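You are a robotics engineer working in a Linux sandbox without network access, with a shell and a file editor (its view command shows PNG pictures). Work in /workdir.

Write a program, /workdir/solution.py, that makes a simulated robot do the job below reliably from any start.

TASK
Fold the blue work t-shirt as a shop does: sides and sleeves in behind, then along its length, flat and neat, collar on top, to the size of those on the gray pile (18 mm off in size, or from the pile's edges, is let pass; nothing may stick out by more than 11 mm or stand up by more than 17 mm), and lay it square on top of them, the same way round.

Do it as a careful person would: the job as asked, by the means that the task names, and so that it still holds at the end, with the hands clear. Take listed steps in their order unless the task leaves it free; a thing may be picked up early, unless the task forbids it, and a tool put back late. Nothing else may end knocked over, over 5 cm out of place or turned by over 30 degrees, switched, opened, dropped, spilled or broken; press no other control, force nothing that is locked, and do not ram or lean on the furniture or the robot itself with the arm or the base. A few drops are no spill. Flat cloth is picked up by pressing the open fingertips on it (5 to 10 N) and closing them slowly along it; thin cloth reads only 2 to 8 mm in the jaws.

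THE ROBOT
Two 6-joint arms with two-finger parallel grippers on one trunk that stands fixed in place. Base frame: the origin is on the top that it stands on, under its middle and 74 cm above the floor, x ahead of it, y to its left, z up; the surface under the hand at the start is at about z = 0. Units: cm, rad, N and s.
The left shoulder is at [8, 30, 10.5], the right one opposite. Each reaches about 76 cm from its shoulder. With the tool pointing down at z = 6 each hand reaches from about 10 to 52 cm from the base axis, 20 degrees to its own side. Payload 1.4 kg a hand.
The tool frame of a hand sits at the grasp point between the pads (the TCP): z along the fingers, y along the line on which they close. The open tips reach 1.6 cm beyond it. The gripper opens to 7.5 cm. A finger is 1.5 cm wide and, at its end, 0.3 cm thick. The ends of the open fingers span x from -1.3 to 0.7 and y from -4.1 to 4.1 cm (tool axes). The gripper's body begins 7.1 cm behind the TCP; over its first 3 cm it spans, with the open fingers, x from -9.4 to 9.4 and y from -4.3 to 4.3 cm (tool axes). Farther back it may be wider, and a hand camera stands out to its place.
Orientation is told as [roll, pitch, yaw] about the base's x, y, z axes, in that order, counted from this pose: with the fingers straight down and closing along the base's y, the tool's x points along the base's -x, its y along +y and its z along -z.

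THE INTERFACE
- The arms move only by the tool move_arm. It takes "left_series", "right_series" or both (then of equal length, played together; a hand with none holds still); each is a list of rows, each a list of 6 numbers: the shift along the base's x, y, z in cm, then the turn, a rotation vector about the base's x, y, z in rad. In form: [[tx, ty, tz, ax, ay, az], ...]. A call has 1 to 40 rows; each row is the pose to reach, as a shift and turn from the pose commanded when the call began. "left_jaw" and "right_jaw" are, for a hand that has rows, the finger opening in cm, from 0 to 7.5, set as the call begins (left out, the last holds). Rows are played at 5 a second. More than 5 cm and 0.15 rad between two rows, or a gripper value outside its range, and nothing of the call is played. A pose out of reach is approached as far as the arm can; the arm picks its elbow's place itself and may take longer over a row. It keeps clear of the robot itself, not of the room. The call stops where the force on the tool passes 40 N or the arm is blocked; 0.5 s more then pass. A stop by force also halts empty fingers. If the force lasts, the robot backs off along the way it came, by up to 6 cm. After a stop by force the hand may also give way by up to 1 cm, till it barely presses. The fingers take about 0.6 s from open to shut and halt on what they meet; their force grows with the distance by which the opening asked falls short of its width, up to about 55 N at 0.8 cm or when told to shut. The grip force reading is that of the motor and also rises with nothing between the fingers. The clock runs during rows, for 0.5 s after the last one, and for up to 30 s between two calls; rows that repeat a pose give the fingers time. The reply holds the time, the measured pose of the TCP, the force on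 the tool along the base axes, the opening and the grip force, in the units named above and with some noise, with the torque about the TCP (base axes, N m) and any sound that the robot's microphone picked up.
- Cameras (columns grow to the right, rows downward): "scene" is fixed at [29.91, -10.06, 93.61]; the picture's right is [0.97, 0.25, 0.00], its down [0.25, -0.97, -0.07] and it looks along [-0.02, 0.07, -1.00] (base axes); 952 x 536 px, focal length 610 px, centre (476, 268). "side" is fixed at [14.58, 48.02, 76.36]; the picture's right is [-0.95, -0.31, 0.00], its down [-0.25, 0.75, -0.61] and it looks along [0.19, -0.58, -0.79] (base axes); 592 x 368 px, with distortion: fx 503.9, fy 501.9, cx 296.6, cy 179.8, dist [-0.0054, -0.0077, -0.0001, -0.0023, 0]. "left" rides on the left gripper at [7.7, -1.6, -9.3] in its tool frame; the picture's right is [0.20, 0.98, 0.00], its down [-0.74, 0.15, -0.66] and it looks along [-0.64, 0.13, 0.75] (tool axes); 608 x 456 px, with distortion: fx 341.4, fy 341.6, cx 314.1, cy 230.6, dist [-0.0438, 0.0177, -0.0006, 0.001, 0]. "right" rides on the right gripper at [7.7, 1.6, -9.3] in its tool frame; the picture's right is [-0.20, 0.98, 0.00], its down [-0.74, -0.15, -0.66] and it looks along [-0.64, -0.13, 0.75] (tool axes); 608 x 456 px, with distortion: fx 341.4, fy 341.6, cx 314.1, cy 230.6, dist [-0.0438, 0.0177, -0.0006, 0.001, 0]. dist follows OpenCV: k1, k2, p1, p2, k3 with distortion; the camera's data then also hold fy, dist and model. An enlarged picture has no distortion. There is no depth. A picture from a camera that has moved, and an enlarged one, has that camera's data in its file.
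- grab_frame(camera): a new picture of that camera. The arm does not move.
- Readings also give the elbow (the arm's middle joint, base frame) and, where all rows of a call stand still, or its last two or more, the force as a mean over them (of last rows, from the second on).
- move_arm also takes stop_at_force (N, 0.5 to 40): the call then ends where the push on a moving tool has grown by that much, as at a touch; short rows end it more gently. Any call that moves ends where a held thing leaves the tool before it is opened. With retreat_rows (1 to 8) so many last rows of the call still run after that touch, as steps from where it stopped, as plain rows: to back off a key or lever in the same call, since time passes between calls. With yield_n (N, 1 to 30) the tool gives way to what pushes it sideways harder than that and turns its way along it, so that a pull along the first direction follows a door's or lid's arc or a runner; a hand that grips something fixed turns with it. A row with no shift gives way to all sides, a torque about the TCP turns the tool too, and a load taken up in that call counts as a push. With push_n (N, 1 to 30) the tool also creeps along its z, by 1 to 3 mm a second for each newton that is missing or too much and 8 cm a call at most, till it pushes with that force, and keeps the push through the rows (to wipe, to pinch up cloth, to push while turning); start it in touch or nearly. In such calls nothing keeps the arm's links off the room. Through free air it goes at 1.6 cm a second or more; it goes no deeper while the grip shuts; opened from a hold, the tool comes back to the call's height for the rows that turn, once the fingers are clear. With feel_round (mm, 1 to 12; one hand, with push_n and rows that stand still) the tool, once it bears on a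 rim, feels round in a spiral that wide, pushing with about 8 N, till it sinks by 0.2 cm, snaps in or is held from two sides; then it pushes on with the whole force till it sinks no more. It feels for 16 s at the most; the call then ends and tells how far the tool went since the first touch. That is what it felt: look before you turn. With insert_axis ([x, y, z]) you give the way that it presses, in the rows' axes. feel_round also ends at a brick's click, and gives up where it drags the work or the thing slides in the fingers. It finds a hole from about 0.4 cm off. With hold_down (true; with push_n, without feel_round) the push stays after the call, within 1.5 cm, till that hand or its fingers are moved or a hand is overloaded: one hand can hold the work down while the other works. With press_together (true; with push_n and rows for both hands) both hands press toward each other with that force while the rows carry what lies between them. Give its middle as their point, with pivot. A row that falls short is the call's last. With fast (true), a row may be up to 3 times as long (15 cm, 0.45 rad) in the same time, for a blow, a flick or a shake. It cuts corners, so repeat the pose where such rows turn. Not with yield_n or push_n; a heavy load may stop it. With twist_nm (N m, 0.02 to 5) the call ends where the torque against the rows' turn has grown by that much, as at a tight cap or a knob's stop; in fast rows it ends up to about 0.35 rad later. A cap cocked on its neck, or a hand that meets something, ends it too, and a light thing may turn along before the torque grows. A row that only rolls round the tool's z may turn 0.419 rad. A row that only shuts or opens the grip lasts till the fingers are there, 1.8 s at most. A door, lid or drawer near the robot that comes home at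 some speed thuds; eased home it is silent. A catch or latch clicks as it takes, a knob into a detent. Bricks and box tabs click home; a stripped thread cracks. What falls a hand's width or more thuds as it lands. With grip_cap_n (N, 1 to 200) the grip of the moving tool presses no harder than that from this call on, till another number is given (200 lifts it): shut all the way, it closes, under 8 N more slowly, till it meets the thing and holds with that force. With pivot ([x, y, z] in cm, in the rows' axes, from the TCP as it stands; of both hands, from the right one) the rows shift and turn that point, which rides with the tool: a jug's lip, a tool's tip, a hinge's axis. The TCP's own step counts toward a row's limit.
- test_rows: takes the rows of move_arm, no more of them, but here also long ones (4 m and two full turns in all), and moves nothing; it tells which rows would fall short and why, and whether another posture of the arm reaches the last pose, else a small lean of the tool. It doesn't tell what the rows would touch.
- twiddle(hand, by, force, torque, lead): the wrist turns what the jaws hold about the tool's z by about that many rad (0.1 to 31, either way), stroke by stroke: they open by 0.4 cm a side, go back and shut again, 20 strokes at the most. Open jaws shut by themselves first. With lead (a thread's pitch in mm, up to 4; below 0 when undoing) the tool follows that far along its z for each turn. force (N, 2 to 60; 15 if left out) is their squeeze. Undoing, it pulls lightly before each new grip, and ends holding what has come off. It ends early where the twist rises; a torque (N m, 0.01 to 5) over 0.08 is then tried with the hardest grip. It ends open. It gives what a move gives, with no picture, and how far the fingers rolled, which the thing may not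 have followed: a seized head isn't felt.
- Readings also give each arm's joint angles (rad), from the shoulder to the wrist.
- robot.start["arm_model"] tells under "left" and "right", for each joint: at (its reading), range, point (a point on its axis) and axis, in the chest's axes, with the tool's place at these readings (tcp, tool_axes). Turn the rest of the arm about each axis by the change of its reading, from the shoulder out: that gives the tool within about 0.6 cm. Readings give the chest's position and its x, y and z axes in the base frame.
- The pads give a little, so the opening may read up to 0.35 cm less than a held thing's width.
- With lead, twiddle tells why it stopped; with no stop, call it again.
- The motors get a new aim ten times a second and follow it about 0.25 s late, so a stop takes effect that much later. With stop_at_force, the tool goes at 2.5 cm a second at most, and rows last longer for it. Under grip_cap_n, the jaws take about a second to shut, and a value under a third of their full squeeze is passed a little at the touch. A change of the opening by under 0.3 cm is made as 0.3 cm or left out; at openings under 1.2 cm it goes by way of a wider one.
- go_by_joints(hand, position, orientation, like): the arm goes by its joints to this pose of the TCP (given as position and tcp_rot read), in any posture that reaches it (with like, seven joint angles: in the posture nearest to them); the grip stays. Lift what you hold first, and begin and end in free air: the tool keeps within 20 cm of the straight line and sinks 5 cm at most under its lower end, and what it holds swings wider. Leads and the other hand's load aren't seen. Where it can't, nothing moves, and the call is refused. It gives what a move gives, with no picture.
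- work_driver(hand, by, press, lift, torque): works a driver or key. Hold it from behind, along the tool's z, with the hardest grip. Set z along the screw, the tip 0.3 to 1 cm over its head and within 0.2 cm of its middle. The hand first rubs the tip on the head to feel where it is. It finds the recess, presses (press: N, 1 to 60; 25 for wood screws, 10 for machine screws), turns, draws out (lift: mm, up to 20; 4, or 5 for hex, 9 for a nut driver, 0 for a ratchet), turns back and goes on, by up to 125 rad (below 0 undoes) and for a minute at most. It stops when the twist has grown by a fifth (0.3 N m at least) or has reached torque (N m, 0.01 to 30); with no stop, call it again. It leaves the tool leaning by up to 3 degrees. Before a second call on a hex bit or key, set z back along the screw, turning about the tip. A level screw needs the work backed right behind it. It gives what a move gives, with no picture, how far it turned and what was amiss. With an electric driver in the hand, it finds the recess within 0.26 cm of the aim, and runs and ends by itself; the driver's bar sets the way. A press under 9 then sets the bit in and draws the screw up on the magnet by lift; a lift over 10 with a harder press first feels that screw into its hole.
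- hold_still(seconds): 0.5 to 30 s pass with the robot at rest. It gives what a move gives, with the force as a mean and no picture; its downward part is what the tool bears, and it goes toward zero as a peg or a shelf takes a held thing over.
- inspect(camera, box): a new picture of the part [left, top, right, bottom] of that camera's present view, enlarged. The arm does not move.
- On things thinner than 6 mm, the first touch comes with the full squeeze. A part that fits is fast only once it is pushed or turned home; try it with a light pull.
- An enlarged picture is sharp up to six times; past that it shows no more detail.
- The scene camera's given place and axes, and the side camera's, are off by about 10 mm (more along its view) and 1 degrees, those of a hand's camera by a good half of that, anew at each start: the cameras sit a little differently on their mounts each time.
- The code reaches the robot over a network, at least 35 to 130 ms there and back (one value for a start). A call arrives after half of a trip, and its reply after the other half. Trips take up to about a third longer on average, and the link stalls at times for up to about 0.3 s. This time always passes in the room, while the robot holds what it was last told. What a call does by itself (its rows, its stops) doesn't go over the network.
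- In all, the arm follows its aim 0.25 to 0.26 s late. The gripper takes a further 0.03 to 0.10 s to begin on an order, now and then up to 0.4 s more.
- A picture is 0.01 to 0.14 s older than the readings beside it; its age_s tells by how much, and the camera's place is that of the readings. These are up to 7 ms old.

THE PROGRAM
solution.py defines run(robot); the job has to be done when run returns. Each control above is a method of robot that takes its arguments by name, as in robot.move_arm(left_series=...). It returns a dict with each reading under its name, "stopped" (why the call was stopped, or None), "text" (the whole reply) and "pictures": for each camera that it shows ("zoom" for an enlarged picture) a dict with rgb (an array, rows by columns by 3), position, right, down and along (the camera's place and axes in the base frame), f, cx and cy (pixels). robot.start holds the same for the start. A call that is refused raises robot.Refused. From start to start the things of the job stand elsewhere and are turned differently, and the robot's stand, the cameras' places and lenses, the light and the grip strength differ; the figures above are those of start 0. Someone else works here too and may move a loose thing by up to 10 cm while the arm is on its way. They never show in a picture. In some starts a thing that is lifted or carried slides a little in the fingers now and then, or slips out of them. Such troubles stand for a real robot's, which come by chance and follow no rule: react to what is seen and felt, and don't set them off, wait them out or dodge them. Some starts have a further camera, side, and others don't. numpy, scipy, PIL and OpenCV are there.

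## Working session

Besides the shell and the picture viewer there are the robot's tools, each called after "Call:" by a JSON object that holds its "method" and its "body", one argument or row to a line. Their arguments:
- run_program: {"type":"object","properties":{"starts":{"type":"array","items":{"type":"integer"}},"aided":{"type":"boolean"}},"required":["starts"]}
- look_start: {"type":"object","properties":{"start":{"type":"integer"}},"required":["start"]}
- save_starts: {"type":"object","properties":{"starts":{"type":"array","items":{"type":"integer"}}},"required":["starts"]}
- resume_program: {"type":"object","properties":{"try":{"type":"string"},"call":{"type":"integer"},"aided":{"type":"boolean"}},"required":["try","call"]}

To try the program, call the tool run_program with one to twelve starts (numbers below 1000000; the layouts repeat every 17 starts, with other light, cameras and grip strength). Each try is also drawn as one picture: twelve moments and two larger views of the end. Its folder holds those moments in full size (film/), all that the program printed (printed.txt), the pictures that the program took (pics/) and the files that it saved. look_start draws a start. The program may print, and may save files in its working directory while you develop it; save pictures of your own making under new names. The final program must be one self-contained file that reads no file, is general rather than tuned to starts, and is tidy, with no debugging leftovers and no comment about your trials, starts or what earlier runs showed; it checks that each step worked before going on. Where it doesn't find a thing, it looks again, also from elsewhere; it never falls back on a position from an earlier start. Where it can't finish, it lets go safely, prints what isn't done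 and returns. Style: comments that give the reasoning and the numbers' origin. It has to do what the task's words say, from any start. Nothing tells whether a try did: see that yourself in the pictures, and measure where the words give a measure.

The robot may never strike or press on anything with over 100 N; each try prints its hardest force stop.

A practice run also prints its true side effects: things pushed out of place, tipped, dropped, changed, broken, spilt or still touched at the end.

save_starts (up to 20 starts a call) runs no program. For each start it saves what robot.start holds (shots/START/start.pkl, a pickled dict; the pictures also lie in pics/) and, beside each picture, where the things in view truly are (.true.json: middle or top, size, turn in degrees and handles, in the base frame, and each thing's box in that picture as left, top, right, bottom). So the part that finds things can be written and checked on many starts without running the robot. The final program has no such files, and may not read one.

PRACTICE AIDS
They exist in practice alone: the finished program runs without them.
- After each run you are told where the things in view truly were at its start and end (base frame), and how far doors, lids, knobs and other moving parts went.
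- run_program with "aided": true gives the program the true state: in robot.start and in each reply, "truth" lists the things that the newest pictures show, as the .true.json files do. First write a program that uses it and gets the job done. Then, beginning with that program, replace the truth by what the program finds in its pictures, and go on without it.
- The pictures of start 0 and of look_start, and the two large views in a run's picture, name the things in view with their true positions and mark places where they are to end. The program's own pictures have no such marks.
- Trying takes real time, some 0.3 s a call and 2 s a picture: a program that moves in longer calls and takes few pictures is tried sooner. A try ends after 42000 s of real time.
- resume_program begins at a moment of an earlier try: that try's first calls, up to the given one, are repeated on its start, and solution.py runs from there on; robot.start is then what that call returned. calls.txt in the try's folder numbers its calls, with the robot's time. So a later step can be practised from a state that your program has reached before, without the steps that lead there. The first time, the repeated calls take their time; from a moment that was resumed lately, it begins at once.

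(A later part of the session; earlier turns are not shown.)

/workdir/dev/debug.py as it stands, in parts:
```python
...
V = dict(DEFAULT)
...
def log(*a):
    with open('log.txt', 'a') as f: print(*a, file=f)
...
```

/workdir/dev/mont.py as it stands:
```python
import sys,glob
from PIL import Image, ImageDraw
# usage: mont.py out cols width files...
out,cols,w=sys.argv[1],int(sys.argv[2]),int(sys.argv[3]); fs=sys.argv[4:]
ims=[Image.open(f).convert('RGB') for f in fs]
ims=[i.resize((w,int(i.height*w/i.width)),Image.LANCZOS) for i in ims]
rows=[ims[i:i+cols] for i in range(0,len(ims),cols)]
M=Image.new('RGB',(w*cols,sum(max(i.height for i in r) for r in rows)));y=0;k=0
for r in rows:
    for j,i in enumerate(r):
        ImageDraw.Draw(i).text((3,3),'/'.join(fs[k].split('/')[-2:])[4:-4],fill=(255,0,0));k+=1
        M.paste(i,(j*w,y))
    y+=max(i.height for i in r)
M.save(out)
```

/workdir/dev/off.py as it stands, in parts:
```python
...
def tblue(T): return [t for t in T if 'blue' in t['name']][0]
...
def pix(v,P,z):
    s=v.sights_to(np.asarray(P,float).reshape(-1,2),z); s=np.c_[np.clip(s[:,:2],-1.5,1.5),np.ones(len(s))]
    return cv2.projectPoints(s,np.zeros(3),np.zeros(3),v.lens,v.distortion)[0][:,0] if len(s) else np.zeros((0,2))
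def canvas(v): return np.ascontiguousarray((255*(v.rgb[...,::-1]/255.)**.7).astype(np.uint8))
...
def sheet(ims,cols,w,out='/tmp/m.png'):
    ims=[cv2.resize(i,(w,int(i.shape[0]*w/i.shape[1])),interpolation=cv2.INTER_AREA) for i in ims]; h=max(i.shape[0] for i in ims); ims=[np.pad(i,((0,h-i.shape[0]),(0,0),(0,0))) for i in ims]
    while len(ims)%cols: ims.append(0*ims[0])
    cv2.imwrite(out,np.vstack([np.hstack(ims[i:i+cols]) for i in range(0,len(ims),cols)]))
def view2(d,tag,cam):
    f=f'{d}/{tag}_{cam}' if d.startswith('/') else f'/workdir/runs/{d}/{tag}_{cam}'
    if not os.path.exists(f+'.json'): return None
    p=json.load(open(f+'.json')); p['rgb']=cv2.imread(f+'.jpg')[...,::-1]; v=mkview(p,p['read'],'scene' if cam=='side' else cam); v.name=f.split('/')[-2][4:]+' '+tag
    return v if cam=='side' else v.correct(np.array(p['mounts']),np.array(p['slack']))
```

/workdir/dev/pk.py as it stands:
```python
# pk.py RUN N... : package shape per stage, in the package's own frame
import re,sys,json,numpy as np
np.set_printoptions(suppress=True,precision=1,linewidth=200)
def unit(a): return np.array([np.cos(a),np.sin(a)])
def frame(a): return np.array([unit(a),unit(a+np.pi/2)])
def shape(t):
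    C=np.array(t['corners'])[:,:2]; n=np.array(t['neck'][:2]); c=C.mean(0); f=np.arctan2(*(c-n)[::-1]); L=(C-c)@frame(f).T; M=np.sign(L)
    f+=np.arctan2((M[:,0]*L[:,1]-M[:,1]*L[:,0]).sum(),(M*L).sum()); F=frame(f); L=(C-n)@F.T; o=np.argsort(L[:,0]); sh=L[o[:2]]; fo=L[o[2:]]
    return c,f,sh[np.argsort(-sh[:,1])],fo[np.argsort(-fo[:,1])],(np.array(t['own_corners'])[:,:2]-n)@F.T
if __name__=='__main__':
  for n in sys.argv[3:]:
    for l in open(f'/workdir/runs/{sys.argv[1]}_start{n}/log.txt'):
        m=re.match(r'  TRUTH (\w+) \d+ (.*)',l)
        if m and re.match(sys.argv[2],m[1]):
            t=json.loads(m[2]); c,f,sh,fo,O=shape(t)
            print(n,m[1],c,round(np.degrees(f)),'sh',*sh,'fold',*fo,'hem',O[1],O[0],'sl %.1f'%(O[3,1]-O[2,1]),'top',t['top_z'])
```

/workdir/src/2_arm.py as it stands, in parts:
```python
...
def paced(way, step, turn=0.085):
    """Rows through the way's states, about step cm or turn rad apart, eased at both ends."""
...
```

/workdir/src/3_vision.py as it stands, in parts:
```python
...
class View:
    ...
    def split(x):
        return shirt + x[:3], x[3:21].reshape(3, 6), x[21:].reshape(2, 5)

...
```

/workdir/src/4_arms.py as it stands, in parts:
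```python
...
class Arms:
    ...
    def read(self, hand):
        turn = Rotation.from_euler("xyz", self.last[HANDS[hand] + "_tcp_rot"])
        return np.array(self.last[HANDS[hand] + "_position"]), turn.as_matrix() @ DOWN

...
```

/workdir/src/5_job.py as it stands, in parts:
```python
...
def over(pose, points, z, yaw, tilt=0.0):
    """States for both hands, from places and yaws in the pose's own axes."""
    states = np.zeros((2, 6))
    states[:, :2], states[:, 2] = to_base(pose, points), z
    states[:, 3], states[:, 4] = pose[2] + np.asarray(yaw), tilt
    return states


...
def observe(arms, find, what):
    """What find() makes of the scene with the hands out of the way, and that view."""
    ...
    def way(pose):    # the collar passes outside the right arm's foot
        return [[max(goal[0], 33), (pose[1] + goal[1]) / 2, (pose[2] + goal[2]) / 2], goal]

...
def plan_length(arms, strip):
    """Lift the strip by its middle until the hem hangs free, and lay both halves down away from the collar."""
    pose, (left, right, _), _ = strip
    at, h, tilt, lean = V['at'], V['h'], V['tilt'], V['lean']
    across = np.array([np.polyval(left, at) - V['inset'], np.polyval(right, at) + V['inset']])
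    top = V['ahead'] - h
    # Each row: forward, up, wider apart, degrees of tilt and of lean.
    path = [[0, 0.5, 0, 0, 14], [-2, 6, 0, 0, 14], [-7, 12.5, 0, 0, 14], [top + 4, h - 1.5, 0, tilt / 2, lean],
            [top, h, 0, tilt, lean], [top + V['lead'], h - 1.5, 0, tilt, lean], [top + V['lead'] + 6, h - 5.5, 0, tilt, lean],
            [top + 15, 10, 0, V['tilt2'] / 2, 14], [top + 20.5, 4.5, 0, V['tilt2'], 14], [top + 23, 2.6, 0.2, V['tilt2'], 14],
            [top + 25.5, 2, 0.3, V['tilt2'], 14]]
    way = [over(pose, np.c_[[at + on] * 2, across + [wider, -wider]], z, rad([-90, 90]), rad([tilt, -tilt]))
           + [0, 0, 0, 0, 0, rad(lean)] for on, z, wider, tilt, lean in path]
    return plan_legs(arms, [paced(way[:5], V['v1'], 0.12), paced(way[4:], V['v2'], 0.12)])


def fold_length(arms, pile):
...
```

```bash
cd /workdir; cat > dev/crop.py <<'E'
# crop.py out cols run:tag ...
exec(open('/workdir/dev/off.py').read())
def crop(run,tag,h=18,s=10):
    v=view2(run,tag,'scene')
    if v is None or not [t for t in v.truth if 'blue' in t['name']]: return np.zeros((2*h*s,2*h*s,3),np.uint8)
    t=tblue(v.truth); c=np.array(t['centre'][:2]); g=np.arange(-h,h,1/s); X,Y=np.meshgrid(-g,-g,indexing='ij'); P=np.stack([X+c[0],Y+c[1]],-1)
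    q=pix(v,P.reshape(-1,2),t['centre'][2]).reshape(len(g),len(g),2).astype(np.float32); im=cv2.remap(canvas(v),q[...,0],q[...,1],cv2.INTER_CUBIC)
    cv2.putText(im,f'{run} {tag} {t["top_z"]}',(3,14),0,.5,(0,0,255),1); return im
if __name__=='__main__':
    sheet([crop(f'{r}_start{n}',t) for a in sys.argv[3:] for r,ns,ts in [a.split(':')] for n in ns.split(',') for t in ts.split(',')],int(sys.argv[2]),min(360,1800//int(sys.argv[2])),sys.argv[1])
E
python3 dev/pk.py 013 g 0; python3 dev/pk.py 014 g 2; grep -A2 -E '^\[[0-9]+\] g (carry|go<set_jaws<pinch)|^strip' runs/013_start0/log.txt runs/014_start2/log.txt -h | cut -c1-120 | grep -v -E '^--|travel'; grep -h 'TRUTH g03' runs/013_start0/log.txt runs/014_start2/log.txt; cd runs; python3 ../dev/mont.py /tmp/m.png 4 480 013_start0/g0{3,4}_{left,right}.jpg 014_start2/g0{3,4}_{left,right}.jpg; python3 ../dev/crop.py /tmp/m2.png 2 013:0:z01 014:2:z01
```

```text
0 g01 [35.7 -1.6] 17 sh [ 1.6 11.2] [ 0.9 -9.9] fold [45.3 10.7] [ 46.9 -10.3] hem [45.8  4. ] [47.  -3.8] sl 6.6 top 2.3
0 g02 [35.7 -1.6] 17 sh [ 1.6 11.2] [ 0.9 -9.9] fold [45.3 10.7] [ 46.9 -10.3] hem [45.8  4. ] [47.  -3.8] sl 6.6 top 2.3
0 g03 [20.7 -8. ] 15 sh [-1.5 12. ] [ -1.4 -10.5] fold [11.9 10.7] [11.4 -8.8] hem [8.8 4.8] [ 9.1 -2.7] sl 3.9 top 22.9
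0 g04 [33.3 -3.1] 18 sh [ 1.3 12.8] [  1.9 -11. ] fold [19.7 10.8] [19.7 -9.6] hem [7. 4.] [ 7.3 -3.4] sl 3.9 top 4.5
0 g05 [33.8 -3. ] 19 sh [ 1.4 12.2] [  1.8 -11.1] fold [21.2  9.8] [21.4 -9.4] hem [7.3 3.7] [ 7.5 -3.5] sl 3.9 top 4.1
2 g01 [35.5 -1.6] 15 sh [ 1.3 11. ] [ 0.9 -9.9] fold [45.8 10.3] [ 46.9 -10. ] hem [45.9  3.2] [47.  -3.7] sl 3.9 top 2.1
2 g02 [35.5 -1.6] 15 sh [ 1.3 11. ] [ 0.9 -9.9] fold [45.8 10.3] [ 46.9 -10. ] hem [45.9  3.2] [47.  -3.7] sl 3.9 top 2.1
2 g03 [20.6 -7.2] 3 sh [-3.9 12.4] [-3.5 -7.5] fold [10.1 11.7] [11.2 -8.4] hem [8.5 5.1] [ 9.9 -2.3] sl 2.0 top 23.0
2 g04 [33.7 -1.6] 16 sh [ 1.3 13.1] [  0.7 -10.1] fold [18.4 11.7] [19.5 -9.1] hem [8.4 2.4] [ 8.2 -4.9] sl 2.2 top 5.4
2 g05 [34.5 -1.6] 15 sh [ 1.1 13.2] [  0.8 -10. ] fold [20.2 11.5] [21.  -8.9] hem [8.4 2.6] [ 8.4 -4.7] sl 2.1 top 3.9
strip [34.39 -1.62  0.32] 48.15941095559139 [array([-0.05, 10.31]), array([ -0.02, -10.31]), array([-0.07, 24.08])]
[5] g go<press<pinch n=3 t=93.8 real=861 
     left [31.63  6.24  0.5 ] [-71.  -0.  15.] err [ 0.1  -0.07  0.7 ] F [-3.2, 1.8, 3.1] w 5.8
[7] g go<set_jaws<pinch n=1 t=98.2 real=985 
     left [31.68  5.79  0.3 ] [-72.  -0.  17.] err [ 0.15 -0.52  1.04] F [0.4, -0.2, 6.8] w 0.35
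     right [37.37 -9.38  0.73] [108.  -2.  16.] err [0.5  0.27 1.33] F [0.0, 1.0, 4.9] w 0.62
[8] g carry<fold_length<g n=12 t=101.3 real=1061 
     left [15.35  0.84 20.75] [-71. -14.  21.] err [ 0.41  0.09 -0.25] F [0.3, 1.7, -2.8] w 0.32
     right [ 20.27 -15.21  20.9 ] [107.  -8.  22.] err [-0.01  0.   -0.1 ] F [2.1, -0.5, 3.0] w 0.62
[12] g carry<fold_length<g n=14 t=105.1 real=1160 
     left [38.77  9.05  2.07] [-72.   5.  15.] err [-0.25 -0.08  0.07] F [-3.1, 0.9, -0.7] w 0.32
     right [44.21 -7.28  2.33] [108.  -6.  15.] err [-0.35  0.12  0.33] F [-4.7, -2.0, -0.2] w 0.62
strip [33.57 -2.47  0.28] 48.19118637901713 [array([-0.06, 10.28]), array([ -0.  , -10.28]), array([-0.06, 24.1 ])]
[5] g go<press<pinch n=3 t=93.0 real=871 
     left [31.22  5.4   0.69] [-73.   0.  15.] err [ 0.18 -0.13  0.89] F [0.7, 0.0, 6.0] w 6.01
[7] g go<set_jaws<pinch n=1 t=96.9 real=982 
     left [31.25  5.07  0.65] [-74.   0.  16.] err [ 0.2  -0.46  1.21] F [-0.5, 0.9, 6.1] w 0.78
     right [ 36.   -10.55   0.12] [106.  -1.  14.] err [0.3  0.03 1.11] F [-2.1, -1.4, 5.5] w 0.62
[8] g carry<fold_length<g n=11 t=99.7 real=1058 
     left [16.07  1.14 19.18] [-74. -14.  20.] err [ 0.39  0.06 -0.32] F [2.0, -1.7, 1.6] w 0.74
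     right [ 20.33 -14.91  19.43] [105.  -9.  22.] err [-0.01  0.12 -0.07] F [2.3, 0.0, 1.5] w 0.59
[12] g carry<fold_length<g n=14 t=103.4 real=1158 
     left [39.62  8.24  2.14] [-74.   4.  14.] err [-0.46 -0.22  0.14] F [0.8, -0.4, 0.6] w 0.74
     right [44.5  -8.22  2.05] [106.  -6.  14.] err [-0.42  0.    0.05] F [-3.6, -1.0, -0.1] w 0.59
  TRUTH g03 9 {"centre": [18.9, -8.4, 11.1], "corners": [[29.3, -15.7, 0.7], [24.6, 3.3, 0.6], [11.3, 1.0, 1.6], [17.5, -20.7, 2.8]], "top_z": 22.9, "own_corners": [[25.5, -10.4, 0.2], [23.2, -3.2, 0.1], [18.9, -9.6, 3.7], [18.6, -5.6, 7.2]], "lies_open": 0.15, "neck": [16.0, -10.2, 0.2]}
  TRUTH g03 9 {"centre": [19.3, -6.9, 10.8], "corners": [[28.9, -17.1, 0.9], [26.6, 2.9, 0.3], [12.6, 2.7, 1.2], [14.2, -17.1, 2.9]], "top_z": 23.0, "own_corners": [[27.2, -11.1, 0.2], [25.4, -3.8, 0.1], [17.0, -7.1, 3.6], [19.3, -5.0, 6.8]], "lies_open": 0.15, "neck": [17.2, -9.4, 0.3]}
```

View /tmp/m.png

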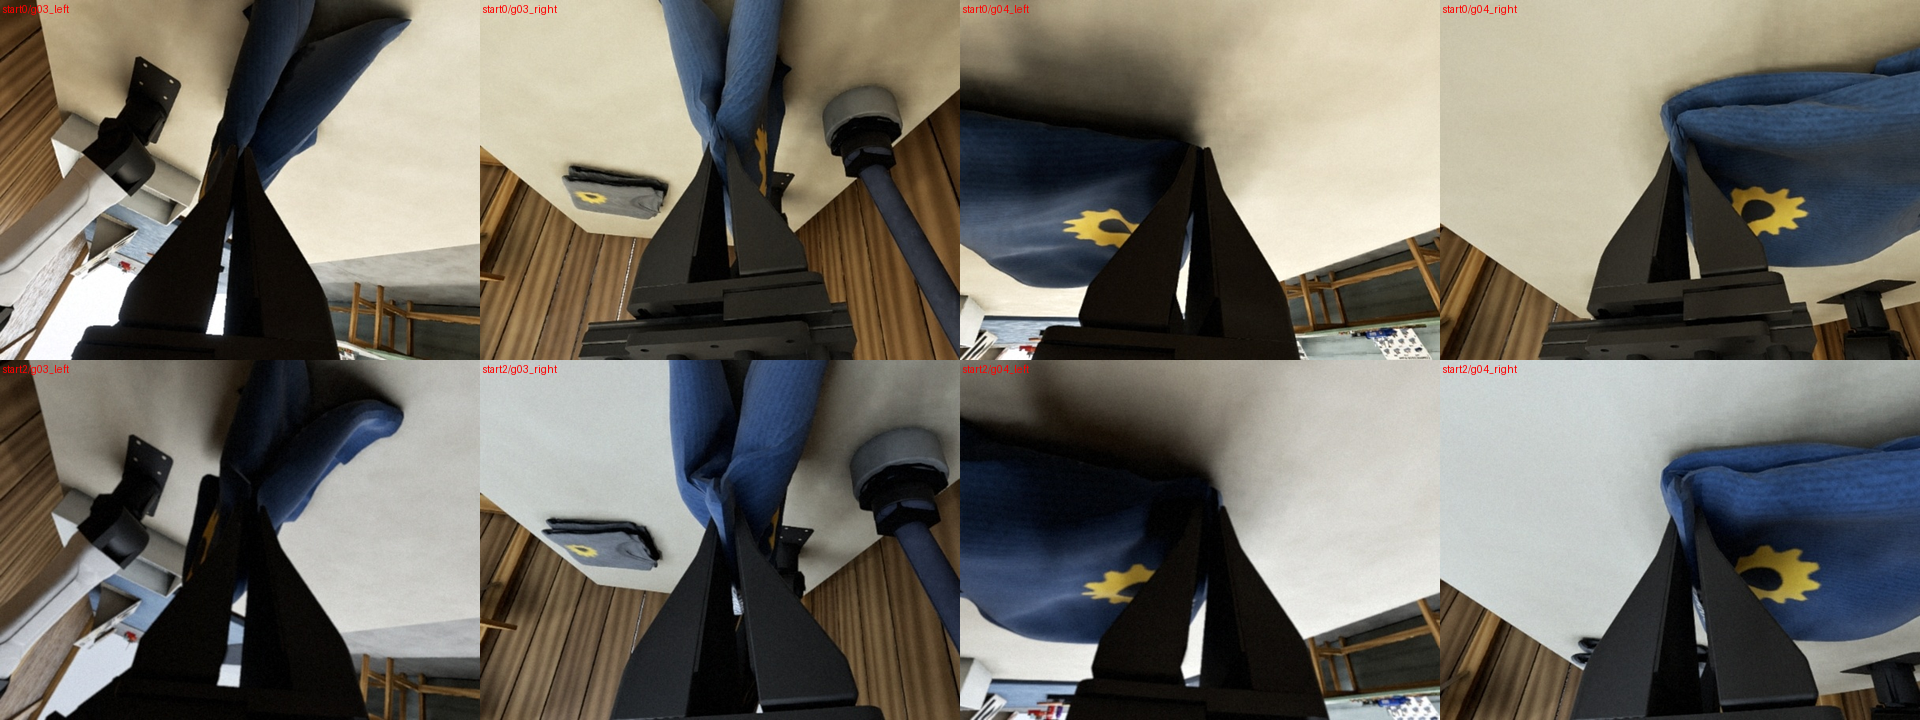

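```bash
cd /workdir; python3 - <<'E'
s=open('src/5_job.py').read()
a=s.index("    path = [[0, 0.5, 0, 0, 14]"); b=s.index("    way = [over(pose, np.c_[[at + on]")
s=s[:a]+"    path = V['path']\n"+s[b:]
s=s.replace("    at, h, tilt, lean = V['at'], V['h'], V['tilt'], V['lean']\n","    at = V['at']\n").replace("    top = V['ahead'] - h\n","")
s=s.replace("[paced(way[:5], V['v1'], 0.12), paced(way[4:], V['v2'], 0.12)]","[paced(way[:V['k'] + 1], V['v1'], 0.12), paced(way[V['k']:], V['v2'], 0.12)]")
open('src/5_job.py','w').write(s)
E
cat > /tmp/mk.py <<'E'
import sys; sys.path.insert(0,'/workdir/dev'); from mk2 import mk
P=[[0,.5,0,0,14],[-2,6,0,0,14],[-7,12.5,0,0,14],[-12,18,0,-8,18],[-14,24,0,-15,22],[-11,23.5,0,-15,22],[-6,20,0,-12,20],[2,11,0,0,14],[8,4.5,0,5,14],[10.5,2.6,.2,5,14],[13,2,.3,5,14]]
D=dict(half=(9.6,10.2,10.7),f=10,neck=12,inset=1.9,open1=6,at=0.3,path=P,k=6,v1=2.8,v2=2.6,press=8,thick=.3,pause=1,corner=(1.4,1.8),zd=8.5,force=6,slide=0)
G="fold_length(arms,pile); observe(arms,lambda v:1,'')"
P2=[[0,.5,0,0,14],[-2,6,0,0,14],[-7,12.5,0,0,14],[-12,17.5,0,-8,18],[-13,22.3,0,-15,22],[-8,22,0,-15,22],[-3,19,0,-12,20],[3,11,0,0,14],[9,4.5,0,5,14],[11,2.6,.2,5,14],[13,2,.3,5,14]]
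mk(D,{},{
'012_start0':(G,dict()),
'012_start2':(G,dict(path=P2,open1=7.5,at=.8,v1=4.4)),
})
E
python3 /tmp/mk.py
```

```text
[] ['012_start0', '012_start2']
```

Call:
{"method": "resume_program", "body": {
  "try": "012_start0",
  "call": 47,
  "aided": true
}}

```text
start 0: the program ran to its end; ended at 113 s after 21 calls; force stops 0; side effects: none; picture: runs/015_start0/film.png
truly, at the start (base frame, cm): blue work t-shirt middle [35.4, -9.2, 0.2], its own corners (two of the hem, then the upper outer ends) [[45.9, 20.8, 0.2], [10.8, 10.8, 0.3], [12.5, -28.9, 0.3], [65.3, -13.8, 0.3]], the middle of its top edge [41.6, -30.7, 0.2], 100% lying open; folded gray t-shirt middle [43.9, 37.5, 3.1], turned 80.0 degrees; folded gray t-shirt middle [43.0, 37.9, 1.0], turned 78.0 degrees; white wash tub middle [7.0, -56.0, 3.5], turned 90.0 degrees
truly, at the end (base frame, cm): blue work t-shirt middle [39.0, -1.0, 1.3], its own corners (two of the hem, then the upper outer ends) [[29.6, -11.2, 0.9], [27.5, 2.9, 0.2], [32.0, -3.9, 0.9], [33.9, -0.1, 0.5]], the middle of its top edge [27.2, -4.5, 0.2], 30% lying open; white wash tub middle [7.0, -56.0, 3.5], turned 90.0 degrees; folded gray t-shirt middle [43.9, 37.5, 3.1], turned 80.0 degrees; folded gray t-shirt middle [43.0, 37.9, 1.0], turned 78.0 degrees
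```

Call:
{"method": "resume_program", "body": {
  "try": "012_start2",
  "call": 47,
  "aided": true
}}

```text
start 2: the program ran to its end; ended at 110 s after 21 calls; force stops 0; side effects: none; picture: runs/016_start2/film.png
truly, at the start (base frame, cm): blue work t-shirt middle [38.2, -10.4, 0.2], its own corners (two of the hem, then the upper outer ends) [[52.4, 18.0, 0.2], [16.4, 12.6, 0.3], [13.0, -27.0, 0.3], [67.2, -18.9, 0.3]], the middle of its top edge [41.5, -32.5, 0.2], 100% lying open; folded gray t-shirt middle [48.3, 37.5, 3.1], turned 97.0 degrees; folded gray t-shirt middle [47.1, 36.5, 1.0], turned 94.0 degrees; white wash tub middle [7.0, -56.0, 3.5], turned 90.0 degrees
truly, at the end (base frame, cm): blue work t-shirt middle [39.7, -0.6, 1.6], its own corners (two of the hem, then the upper outer ends) [[32.4, -11.1, 0.5], [29.9, 3.5, 0.9], [32.0, -0.6, 0.4], [36.0, -1.5, 0.5]], the middle of its top edge [27.9, -4.9, 0.2], 29% lying open; white wash tub middle [7.0, -56.0, 3.5], turned 90.0 degrees; folded gray t-shirt middle [48.3, 37.5, 3.1], turned 97.0 degrees; folded gray t-shirt middle [47.1, 36.5, 1.0], turned 94.0 degrees
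```

```bash
cd /workdir; python3 dev/pk.py 015 'g0[3-6]' 0; python3 dev/pk.py 016 'g0[3-6]' 2; grep -A2 -E '^\[[0-9]+\] g (carry|go<set_jaws<pinch)' runs/015_start0/log.txt runs/016_start2/log.txt -h | cut -c1-120 | grep -v -E '^--|travel'; grep -h 'TRUTH g03' runs/015_start0/log.txt runs/016_start2/log.txt; cd runs; python3 ../dev/mont.py /tmp/m1.png 4 450 015_start0/g03_{left,right}.jpg 016_start2/g03_{left,right}.jpg; python3 ../dev/crop.py /tmp/m2.png 5 013:0:z00 014:2:z00 015:0:z00 016:2:z00; python3 -c "
import cv2,numpy as np
cv2.imwrite('/tmp/m.png',np.vstack([cv2.imread('/tmp/m1.png'),cv2.imread('/tmp/m2.png')]))"
```

```text
0 g03 [28.7 -4.3] 9 sh [-1.4 11.3] [  1.4 -10.9] fold [8.7 8.2] [  8.2 -10. ] hem [2.9 5.6] [ 0.8 -6.8] sl 3.3 top 23.0
0 g04 [38.2 -1.4] 18 sh [ 1.6 11.3] [  2.  -12.1] fold [20.8  9.4] [ 20.9 -10.6] hem [2.4 6.8] [ 0.2 -7.2] sl 3.0 top 5.0
0 g05 [39.  -1.2] 18 sh [ 1.7 11.3] [  2. -12.] fold [22.6  9.2] [ 22.7 -10.2] hem [2.6 7. ] [ 0.2 -7.1] sl 3.0 top 4.2
2 g03 [31.  -3.6] 35 sh [-3.8 -8.5] [  3.4 -11.6] fold [ 4.9 11.8] [11.4  7.4] hem [5.5 6.6] [ 0.1 -6.6] sl -1.0 top 22.7
2 g04 [38.  -1.3] 19 sh [ 1.3 11.4] [  0.9 -11.3] fold [20.1 10.5] [ 20.2 -10.1] hem [4.5 7.4] [ 2.2 -7.4] sl -2.2 top 5.7
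2 g05 [38.6 -1.1] 18 sh [ 1.1 11.4] [  1.2 -11.2] fold [22.  10.8] [21.1 -9.7] hem [4.5 7.4] [ 2.4 -7.3] sl -2.1 top 4.9
[7] g go<set_jaws<pinch n=1 t=98.0 real=162 
     left [32.3   5.84  0.31] [-72.   0.  17.] err [ 0.16 -0.63  1.08] F [-0.3, 0.3, 6.1] w 0.44
     right [37.89 -9.28  0.72] [108.  -2.  15.] err [0.43 0.2  1.31] F [0.7, 1.3, 5.3] w 0.62
[8] g carry<fold_length<g n=15 t=101.6 real=242 
     left [26.43  4.59 20.22] [-72. -11.  22.] err [-0.01  0.02  0.22] F [2.0, -1.2, 3.2] w 0.44
     right [ 31.34 -11.34  19.8 ] [108.  -6.  22.] err [-0.43  0.04 -0.2 ] F [-2.1, -0.5, -2.3] w 0.62
[12] g carry<fold_length<g n=12 t=105.1 real=325 
     left [44.12 10.8   2.09] [-72.   5.  15.] err [-0.25 -0.07  0.09] F [-6.3, 2.6, -1.0] w 0.44
     right [49.53 -5.43  2.27] [109.  -6.  15.] err [-0.36  0.22  0.27] F [-5.0, -3.2, -0.1] w 0.62
[7] g go<set_jaws<pinch n=1 t=96.8 real=152 
     left [32.23  5.32  0.65] [-74.  -0.  16.] err [ 0.14 -0.47  1.23] F [-1.1, 1.2, 5.2] w 0.62
     right [ 37.   -10.14   0.15] [106.  -1.  15.] err [0.27 0.15 1.12] F [-1.1, -0.6, 5.1] w 0.62
[8] g carry<fold_length<g n=10 t=99.4 real=224 
     left [29.06  4.99 19.02] [-74. -12.  20.] err [-0.14  0.04  0.02] F [-1.9, 0.5, -2.3] w 0.62
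     right [ 33.29 -11.35  18.82] [105.  -8.  21.] err [-0.56 -0.23 -0.18] F [-1.7, 0.4, -0.3] w 0.62
[12] g carry<fold_length<g n=11 t=102.5 real=309 
     left [44.02  9.63  2.1 ] [-74.   5.  14.] err [-0.47 -0.05  0.1 ] F [-4.9, 2.4, -1.2] w 0.62
     right [48.91 -6.98  2.11] [106.  -6.  14.] err [-0.39 -0.01  0.11] F [-6.7, -3.6, -1.4] w 0.62
  TRUTH g03 9 {"centre": [28.7, -4.2, 10.5], "corners": [[34.1, -13.2, 8.0], [31.9, 4.8, 0.3], [21.4, 6.4, 1.9], [27.5, -15.2, 0.7]], "top_z": 23.0, "own_corners": [[26.3, -11.2, 0.9], [26.5, 1.4, 0.2], [28.5, -5.1, 3.3], [28.6, -1.7, 5.0]], "lies_open": 0.11, "neck": [24.5, -4.6, 0.2]}
  TRUTH g03 9 {"centre": [31.4, -3.1, 10.3], "corners": [[37.0, -13.3, 3.2], [32.8, 6.9, 4.8], [24.9, 6.8, 1.5], [29.3, -14.9, 1.4]], "top_z": 22.7, "own_corners": [[31.4, -11.1, 0.5], [28.4, 2.8, 0.9], [29.8, -2.3, 2.2], [31.9, -2.1, 4.4]], "lies_open": 0.12, "neck": [27.6, -5.7, 0.2]}
```

View /tmp/m.png

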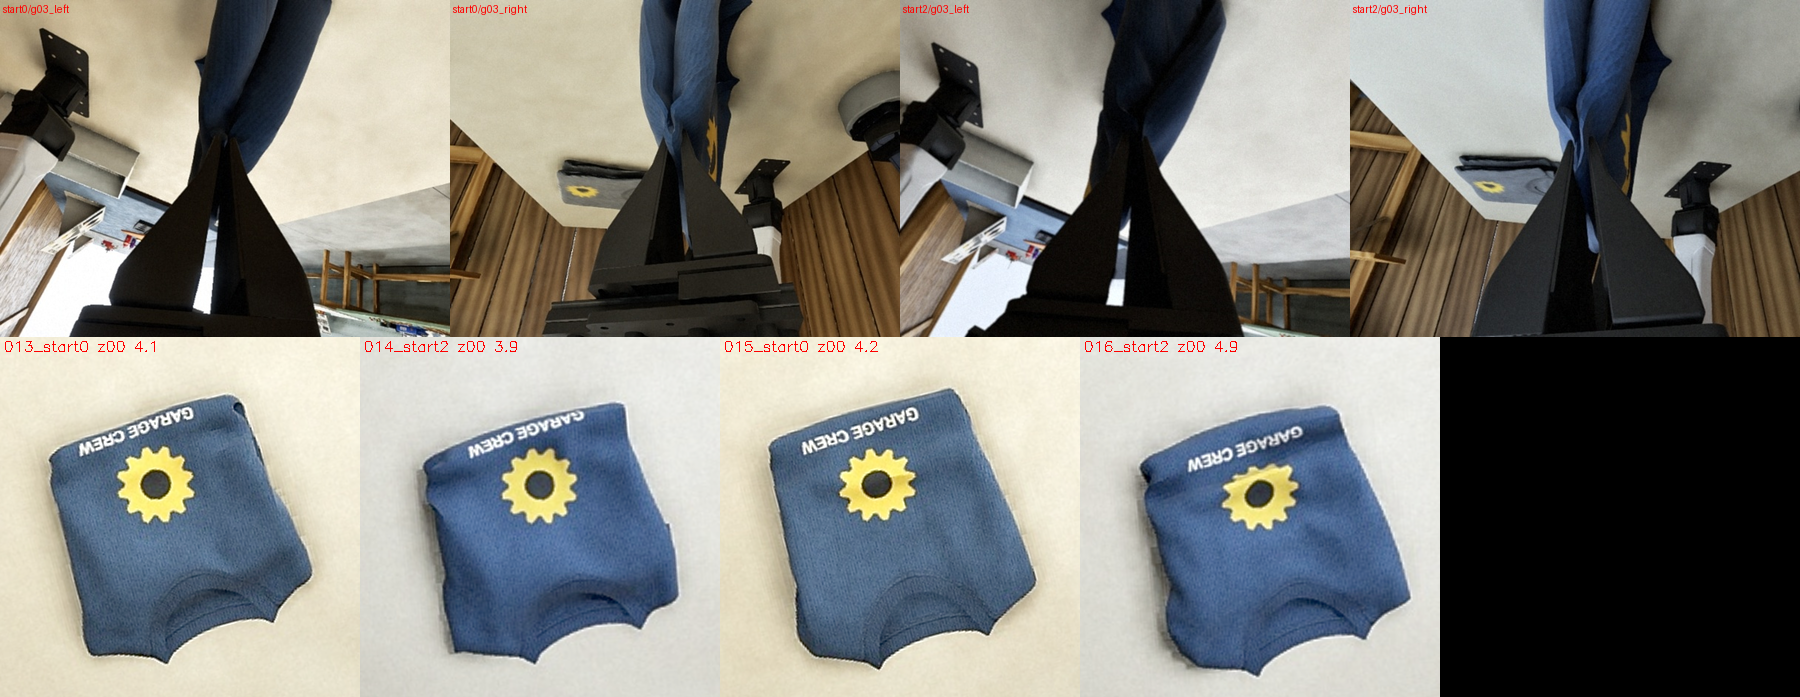

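```bash
cd /workdir/runs; python3 ../dev/mont.py /tmp/m1.png 4 450 012_start{12,7}/d0{3,4,5,6}_left.jpg; python3 - <<'E'
import sys; sys.argv=['']; __name__='x'
exec(open('/workdir/dev/crop.py').read())
sheet([crop(f'012_start{n}',t,24,8) for n in (12,7) for t in ('d03','d04','d05','d06')],4,450,'/tmp/m2.png')
cv2.imwrite('/tmp/m.png',np.vstack([cv2.imread('/tmp/m1.png'),cv2.imread('/tmp/m2.png')]))
E
```

```text
(no output)
```

View /tmp/m.png

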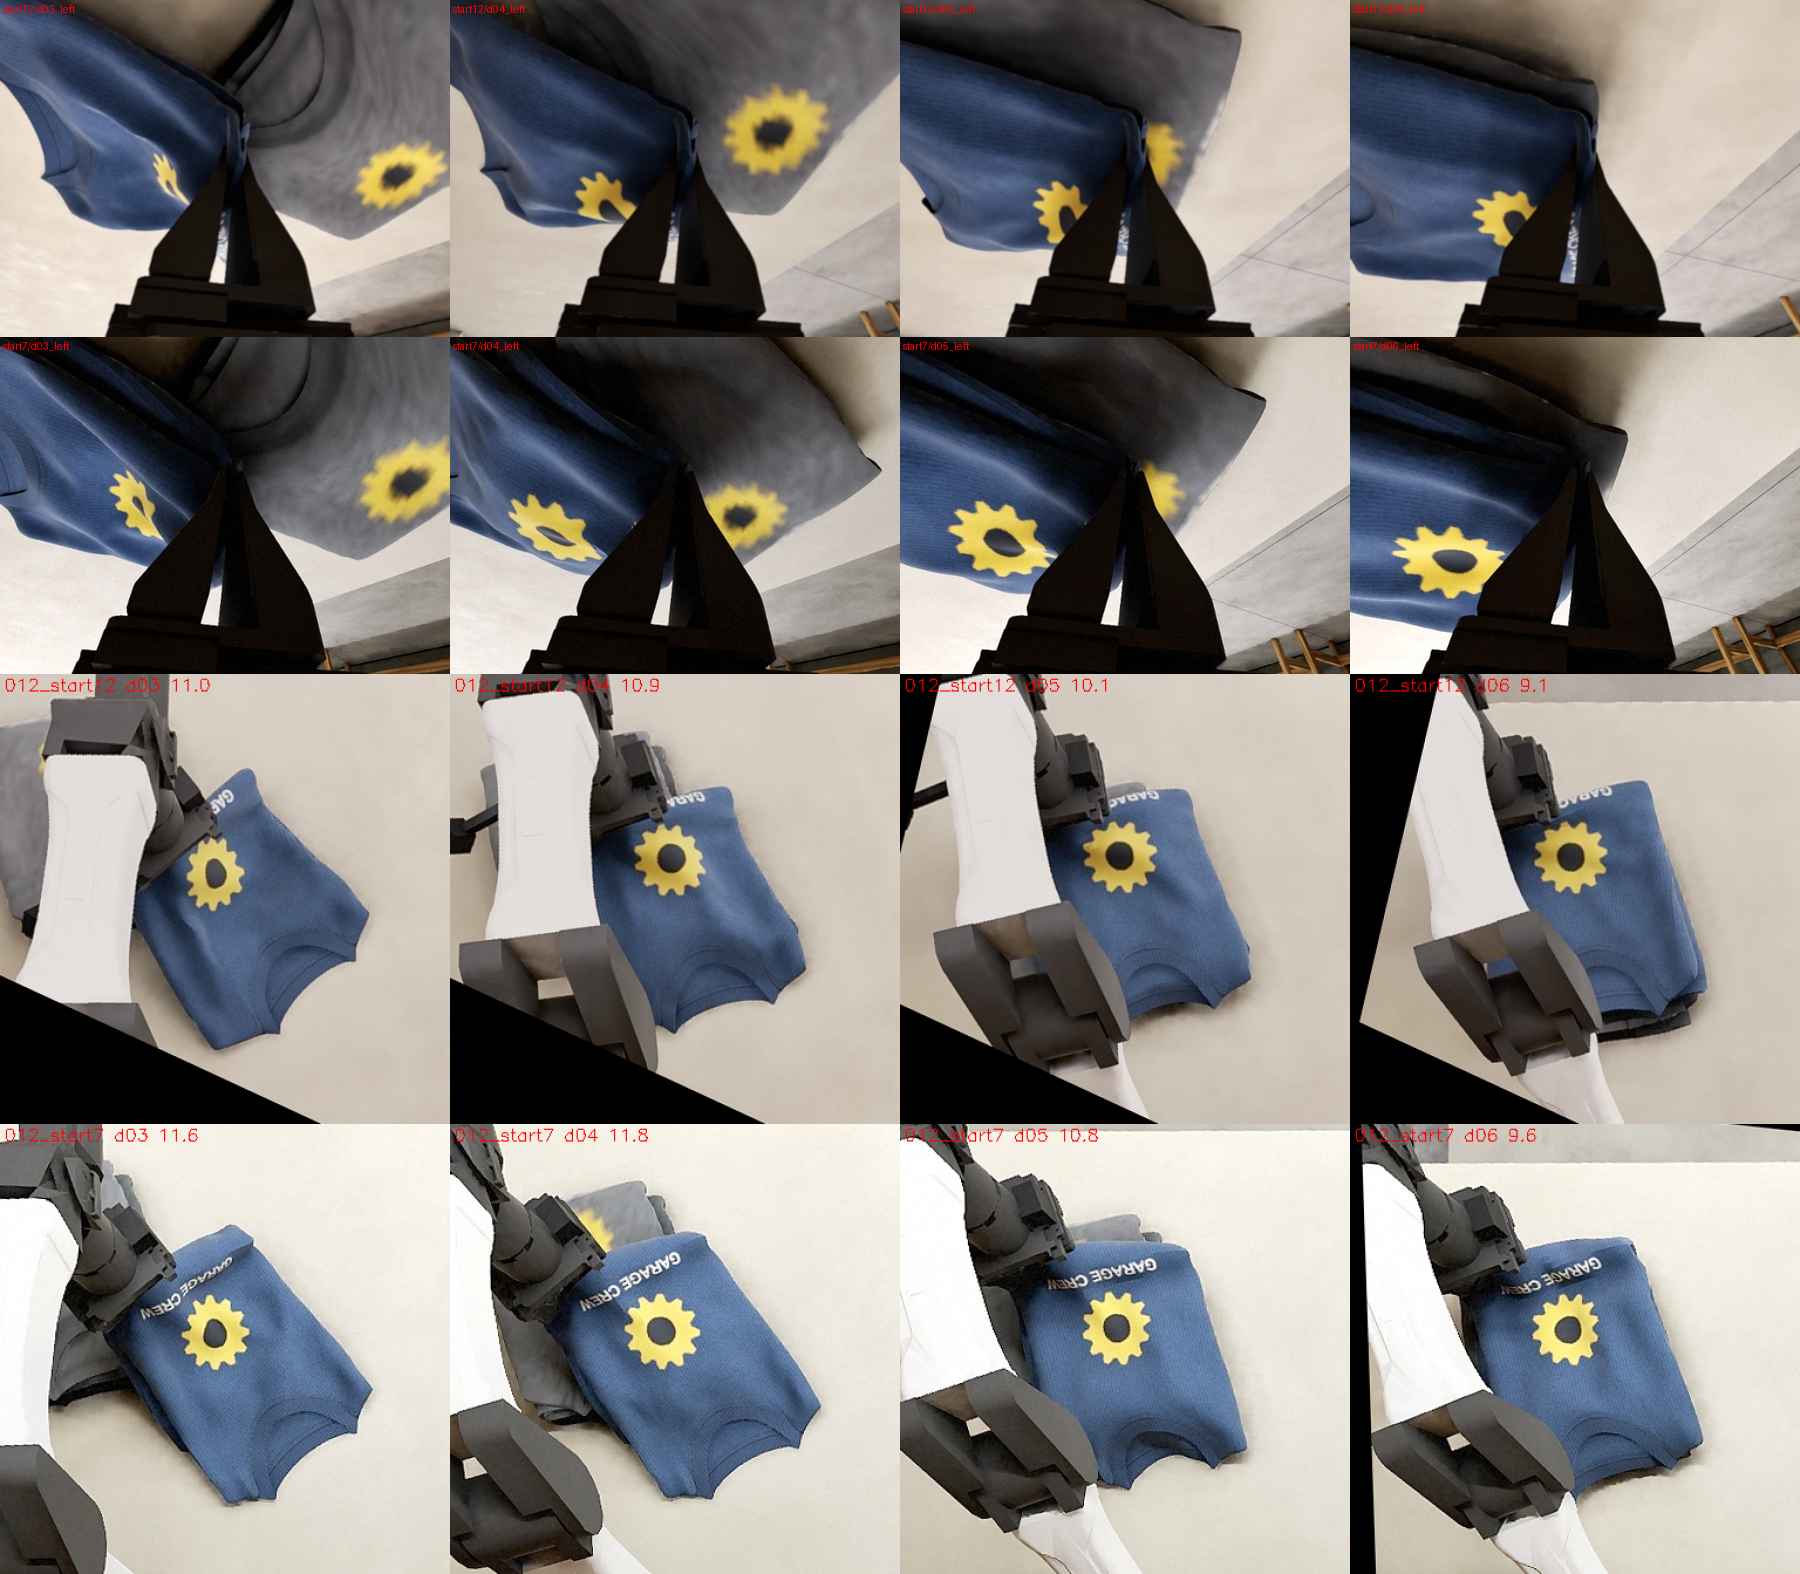

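```bash
cd /workdir; cat > /tmp/mk.py <<'E'
import sys; sys.path.insert(0,'/workdir/dev'); from mk2 import mk
def path(l,h=24,t=-15,t2=-25):
    m=max(l,22); return [[0,.5,0,0,l],[-2,6,0,0,l],[-7,12.5,0,0,l],[-13,18,0,t/2,m],[-17,h,0,t,m],[-14,h-.5,0,t,m],[-8,20,0,t,m],[0,11.5,0,(t+t2)/2,l],[6,5,0,t2,l],[8,3,.2,t2,l],[10,2.2,.3,t2,l]]
D=dict(half=(9.6,10.2,10.7),f=10,neck=12,inset=1.9,open1=6,at=0.3,path=path(14),k=6,v1=2.8,v2=2.6,press=8,thick=.3,pause=1,corner=(1.4,1.8),zd=8.5,force=6,slide=0)
G="fold_length(arms,pile); observe(arms,lambda v:1,'')"
mk(D,{},{
'012_start0':(G,dict(inset=4.3,path=path(26))),
'012_start2':(G,dict(inset=5.5,path=path(33),open1=5.5)),
})
E
python3 /tmp/mk.py; cat > /tmp/show.sh <<'E'
cd /workdir; a=$(ls -d runs/*_start* | tail -2 | head -1 | cut -c6-); b=$(ls -d runs/*_start* | tail -1 | cut -c6-); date
for r in $a $b; do python3 dev/pk.py ${r%%_*} 'g0[3-6]' ${r##*start}; grep -A2 -E '^\[[0-9]+\] g (carry|go<set_jaws<pinch)|!!' runs/$r/log.txt | cut -c1-120 | grep -v -E '^--|travel'; grep -h 'TRUTH g03' runs/$r/log.txt; done
cd runs; python3 ../dev/mont.py /tmp/m1.png 4 450 $a/g03_{left,right}.jpg $b/g03_{left,right}.jpg; python3 ../dev/crop.py /tmp/m2.png 5 ${a%%_*}:${a##*start}:z00 ${b%%_*}:${b##*start}:z00; python3 ../dev/mont.py /tmp/m3.png 2 480 $a/g04_right.jpg $b/g04_right.jpg; python3 -c "
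import cv2,numpy as np
b=cv2.imread('/tmp/m2.png'); b[:,-960:]=cv2.imread('/tmp/m3.png')
cv2.imwrite('/tmp/m.png',np.vstack([cv2.imread('/tmp/m1.png'),b]))"
E
```

```text
[] ['012_start0', '012_start2']
```

Call:
{"method": "resume_program", "body": {
  "try": "012_start0",
  "call": 47,
  "aided": true
}}

```text
start 0: the program ran to its end; ended at 114 s after 21 calls; force stops 0; side effects: none; picture: runs/017_start0/film.png
truly, at the start (base frame, cm): blue work t-shirt middle [35.4, -9.2, 0.2], its own corners (two of the hem, then the upper outer ends) [[45.9, 20.8, 0.2], [10.8, 10.8, 0.3], [12.5, -28.9, 0.3], [65.3, -13.8, 0.3]], the middle of its top edge [41.6, -30.7, 0.2], 100% lying open; folded gray t-shirt middle [43.9, 37.5, 3.1], turned 80.0 degrees; folded gray t-shirt middle [43.0, 37.9, 1.0], turned 78.0 degrees; white wash tub middle [7.0, -56.0, 3.5], turned 90.0 degrees
truly, at the end (base frame, cm): blue work t-shirt middle [36.3, -1.7, 1.1], its own corners (two of the hem, then the upper outer ends) [[27.1, -11.7, 0.7], [23.5, 1.1, 1.0], [29.5, -4.2, 0.6], [31.4, -0.5, 0.6]], the middle of its top edge [24.4, -5.4, 0.2], 30% lying open; white wash tub middle [7.0, -56.0, 3.5], turned 90.0 degrees; folded gray t-shirt middle [43.9, 37.5, 3.1], turned 80.0 degrees; folded gray t-shirt middle [43.0, 37.9, 1.0], turned 78.0 degrees
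```

Call:
{"method": "resume_program", "body": {
  "try": "012_start2",
  "call": 47,
  "aided": true
}}

```text
start 2: the program ran to its end; ended at 111 s after 21 calls; force stops 0; side effects: none; picture: runs/018_start2/film.png
truly, at the start (base frame, cm): blue work t-shirt middle [38.2, -10.4, 0.2], its own corners (two of the hem, then the upper outer ends) [[52.4, 18.0, 0.2], [16.4, 12.6, 0.3], [13.0, -27.0, 0.3], [67.2, -18.9, 0.3]], the middle of its top edge [41.5, -32.5, 0.2], 100% lying open; folded gray t-shirt middle [48.3, 37.5, 3.1], turned 97.0 degrees; folded gray t-shirt middle [47.1, 36.5, 1.0], turned 94.0 degrees; white wash tub middle [7.0, -56.0, 3.5], turned 90.0 degrees
truly, at the end (base frame, cm): blue work t-shirt middle [34.6, -1.7, 1.3], its own corners (two of the hem, then the upper outer ends) [[24.2, -10.0, 0.5], [22.4, 2.2, 1.5], [27.2, -3.7, 1.0], [30.2, -1.7, 0.5]], the middle of its top edge [23.4, -5.1, 0.2], 28% lying open; white wash tub middle [7.0, -56.0, 3.5], turned 90.0 degrees; folded gray t-shirt middle [48.3, 37.5, 3.1], turned 97.0 degrees; folded gray t-shirt middle [47.1, 36.5, 1.0], turned 94.0 degrees
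```

```bash
bash /tmp/show.sh
```

```text
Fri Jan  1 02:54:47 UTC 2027
0 g03 [25.1 -4.8] 17 sh [ 0.8 11.7] [  0.8 -11. ] fold [7.8 9.7] [  9.1 -10.4] hem [1.7 6.4] [ 1.2 -6.7] sl 3.0 top 21.8
0 g04 [35.8 -1.4] 16 sh [ 2.1 12.9] [  2.1 -11. ] fold [21.6  9.9] [22.5 -8.9] hem [0.9 6.5] [ 0.9 -6.8] sl 3.0 top 4.6
0 g05 [36.2 -1.3] 16 sh [ 1.9 13. ] [  2.1 -11.1] fold [22.7 10.2] [23.1 -8.9] hem [0.9 6.5] [ 0.9 -6.8] sl 3.1 top 4.2
[7] g go<set_jaws<pinch n=1 t=98.0 real=155 
     left [33.49  3.35  0.91] [-72.   1.  29.] err [ 0.6  -0.84  1.32] F [-1.1, -0.5, 3.8] w 0.57
     right [37.11 -6.83  0.91] [108.  -2.  27.] err [0.41 0.38 1.38] F [1.4, -0.4, 7.1] w 0.69
[8] g carry<fold_length<g n=16 t=101.9 real=248 
     left [25.36  1.77 20.13] [-71. -14.  26.] err [0.06 0.11 0.13] F [0.4, -1.1, 3.1] w 0.55
     right [28.83 -9.81 19.77] [108.  -2.  28.] err [-0.29 -0.07 -0.23] F [0.7, 0.3, -0.3] w 0.64
[12] g carry<fold_length<g n=11 t=105.1 real=341 
     left [42.39  7.82  2.4 ] [-72. -24.  26.] err [0.1  0.18 0.2 ] F [-7.2, 1.4, -1.1] w 0.55
     right [46.58 -4.11  2.4 ] [108.   7.  27.] err [0.29 0.21 0.2 ] F [-7.1, -2.1, -1.6] w 0.64
  TRUTH g03 9 {"centre": [26.2, -5.0, 10.1], "corners": [[32.4, -13.5, 8.7], [25.3, 5.4, 6.4], [18.0, 5.2, 1.6], [24.7, -16.5, 0.6]], "top_z": 21.8, "own_corners": [[23.8, -12.3, 0.2], [20.5, 0.4, 0.5], [26.2, -5.1, 2.3], [26.1, -2.0, 5.2]], "lies_open": 0.12, "neck": [20.7, -6.2, 0.2]}
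2 g03 [24.5 -4.2] 56 sh [-6.3 -5.7] [ -1.2 -10.9] fold [9.2 8.7] [12.6  3.9] hem [5.  5.5] [-3.3 -2.6] sl -0.5 top 21.7
2 g04 [34.4 -1.6] 12 sh [ 1.7 12.7] [  1.1 -10.5] fold [21.2 10.5] [21.7 -8.2] hem [0.5 7.5] [-0.4 -4.9] sl 1.3 top 4.1
2 g05 [34.9 -1.4] 12 sh [ 1.6 12.7] [  1.2 -10.5] fold [22.6 10.6] [22.5 -7.9] hem [0.5 7.3] [-0.2 -5. ] sl 1.3 top 3.9
[7] g go<set_jaws<pinch n=1 t=96.2 real=134 
     left [33.37  1.31  1.43] [-74.   1.  36.] err [ 0.77 -0.91  1.39] F [-1.9, 2.2, 4.1] w 0.55
     right [35.71 -6.42  0.4 ] [106.  -2.  35.] err [0.46 0.55 1.24] F [0.0, -0.6, 5.7] w 0.55
[8] g carry<fold_length<g n=16 t=99.9 real=250 
     left [24.87  0.08 20.14] [-74. -15.  33.] err [-0.04  0.08  0.14] F [0.6, -1.2, 2.8] w 0.55
     right [27.33 -9.39 19.9 ] [105.  -3.  34.] err [-0.24 -0.21 -0.1 ] F [-2.6, -1.6, -3.4] w 0.55
[12] g carry<fold_length<g n=11 t=103.0 real=345 
     left [42.01  5.33  2.37] [-74. -24.  33.] err [-0.12  0.05  0.17] F [-3.7, 0.2, -0.4] w 0.55
     right [44.82 -4.49  2.47] [105.   8.  34.] err [-0.12 -0.01  0.27] F [-9.2, -2.4, -0.9] w 0.55
  TRUTH g03 9 {"centre": [25.3, -4.5, 10.0], "corners": [[30.0, -13.7, 8.1], [25.6, 6.0, 7.7], [19.7, 5.9, 0.7], [22.9, -15.0, 1.3]], "top_z": 21.7, "own_corners": [[22.0, -10.8, 0.4], [20.0, 0.6, 0.8], [23.9, -5.3, 2.8], [26.0, -3.2, 4.8]], "lies_open": 0.1, "neck": [21.7, -6.6, 0.1]}
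```

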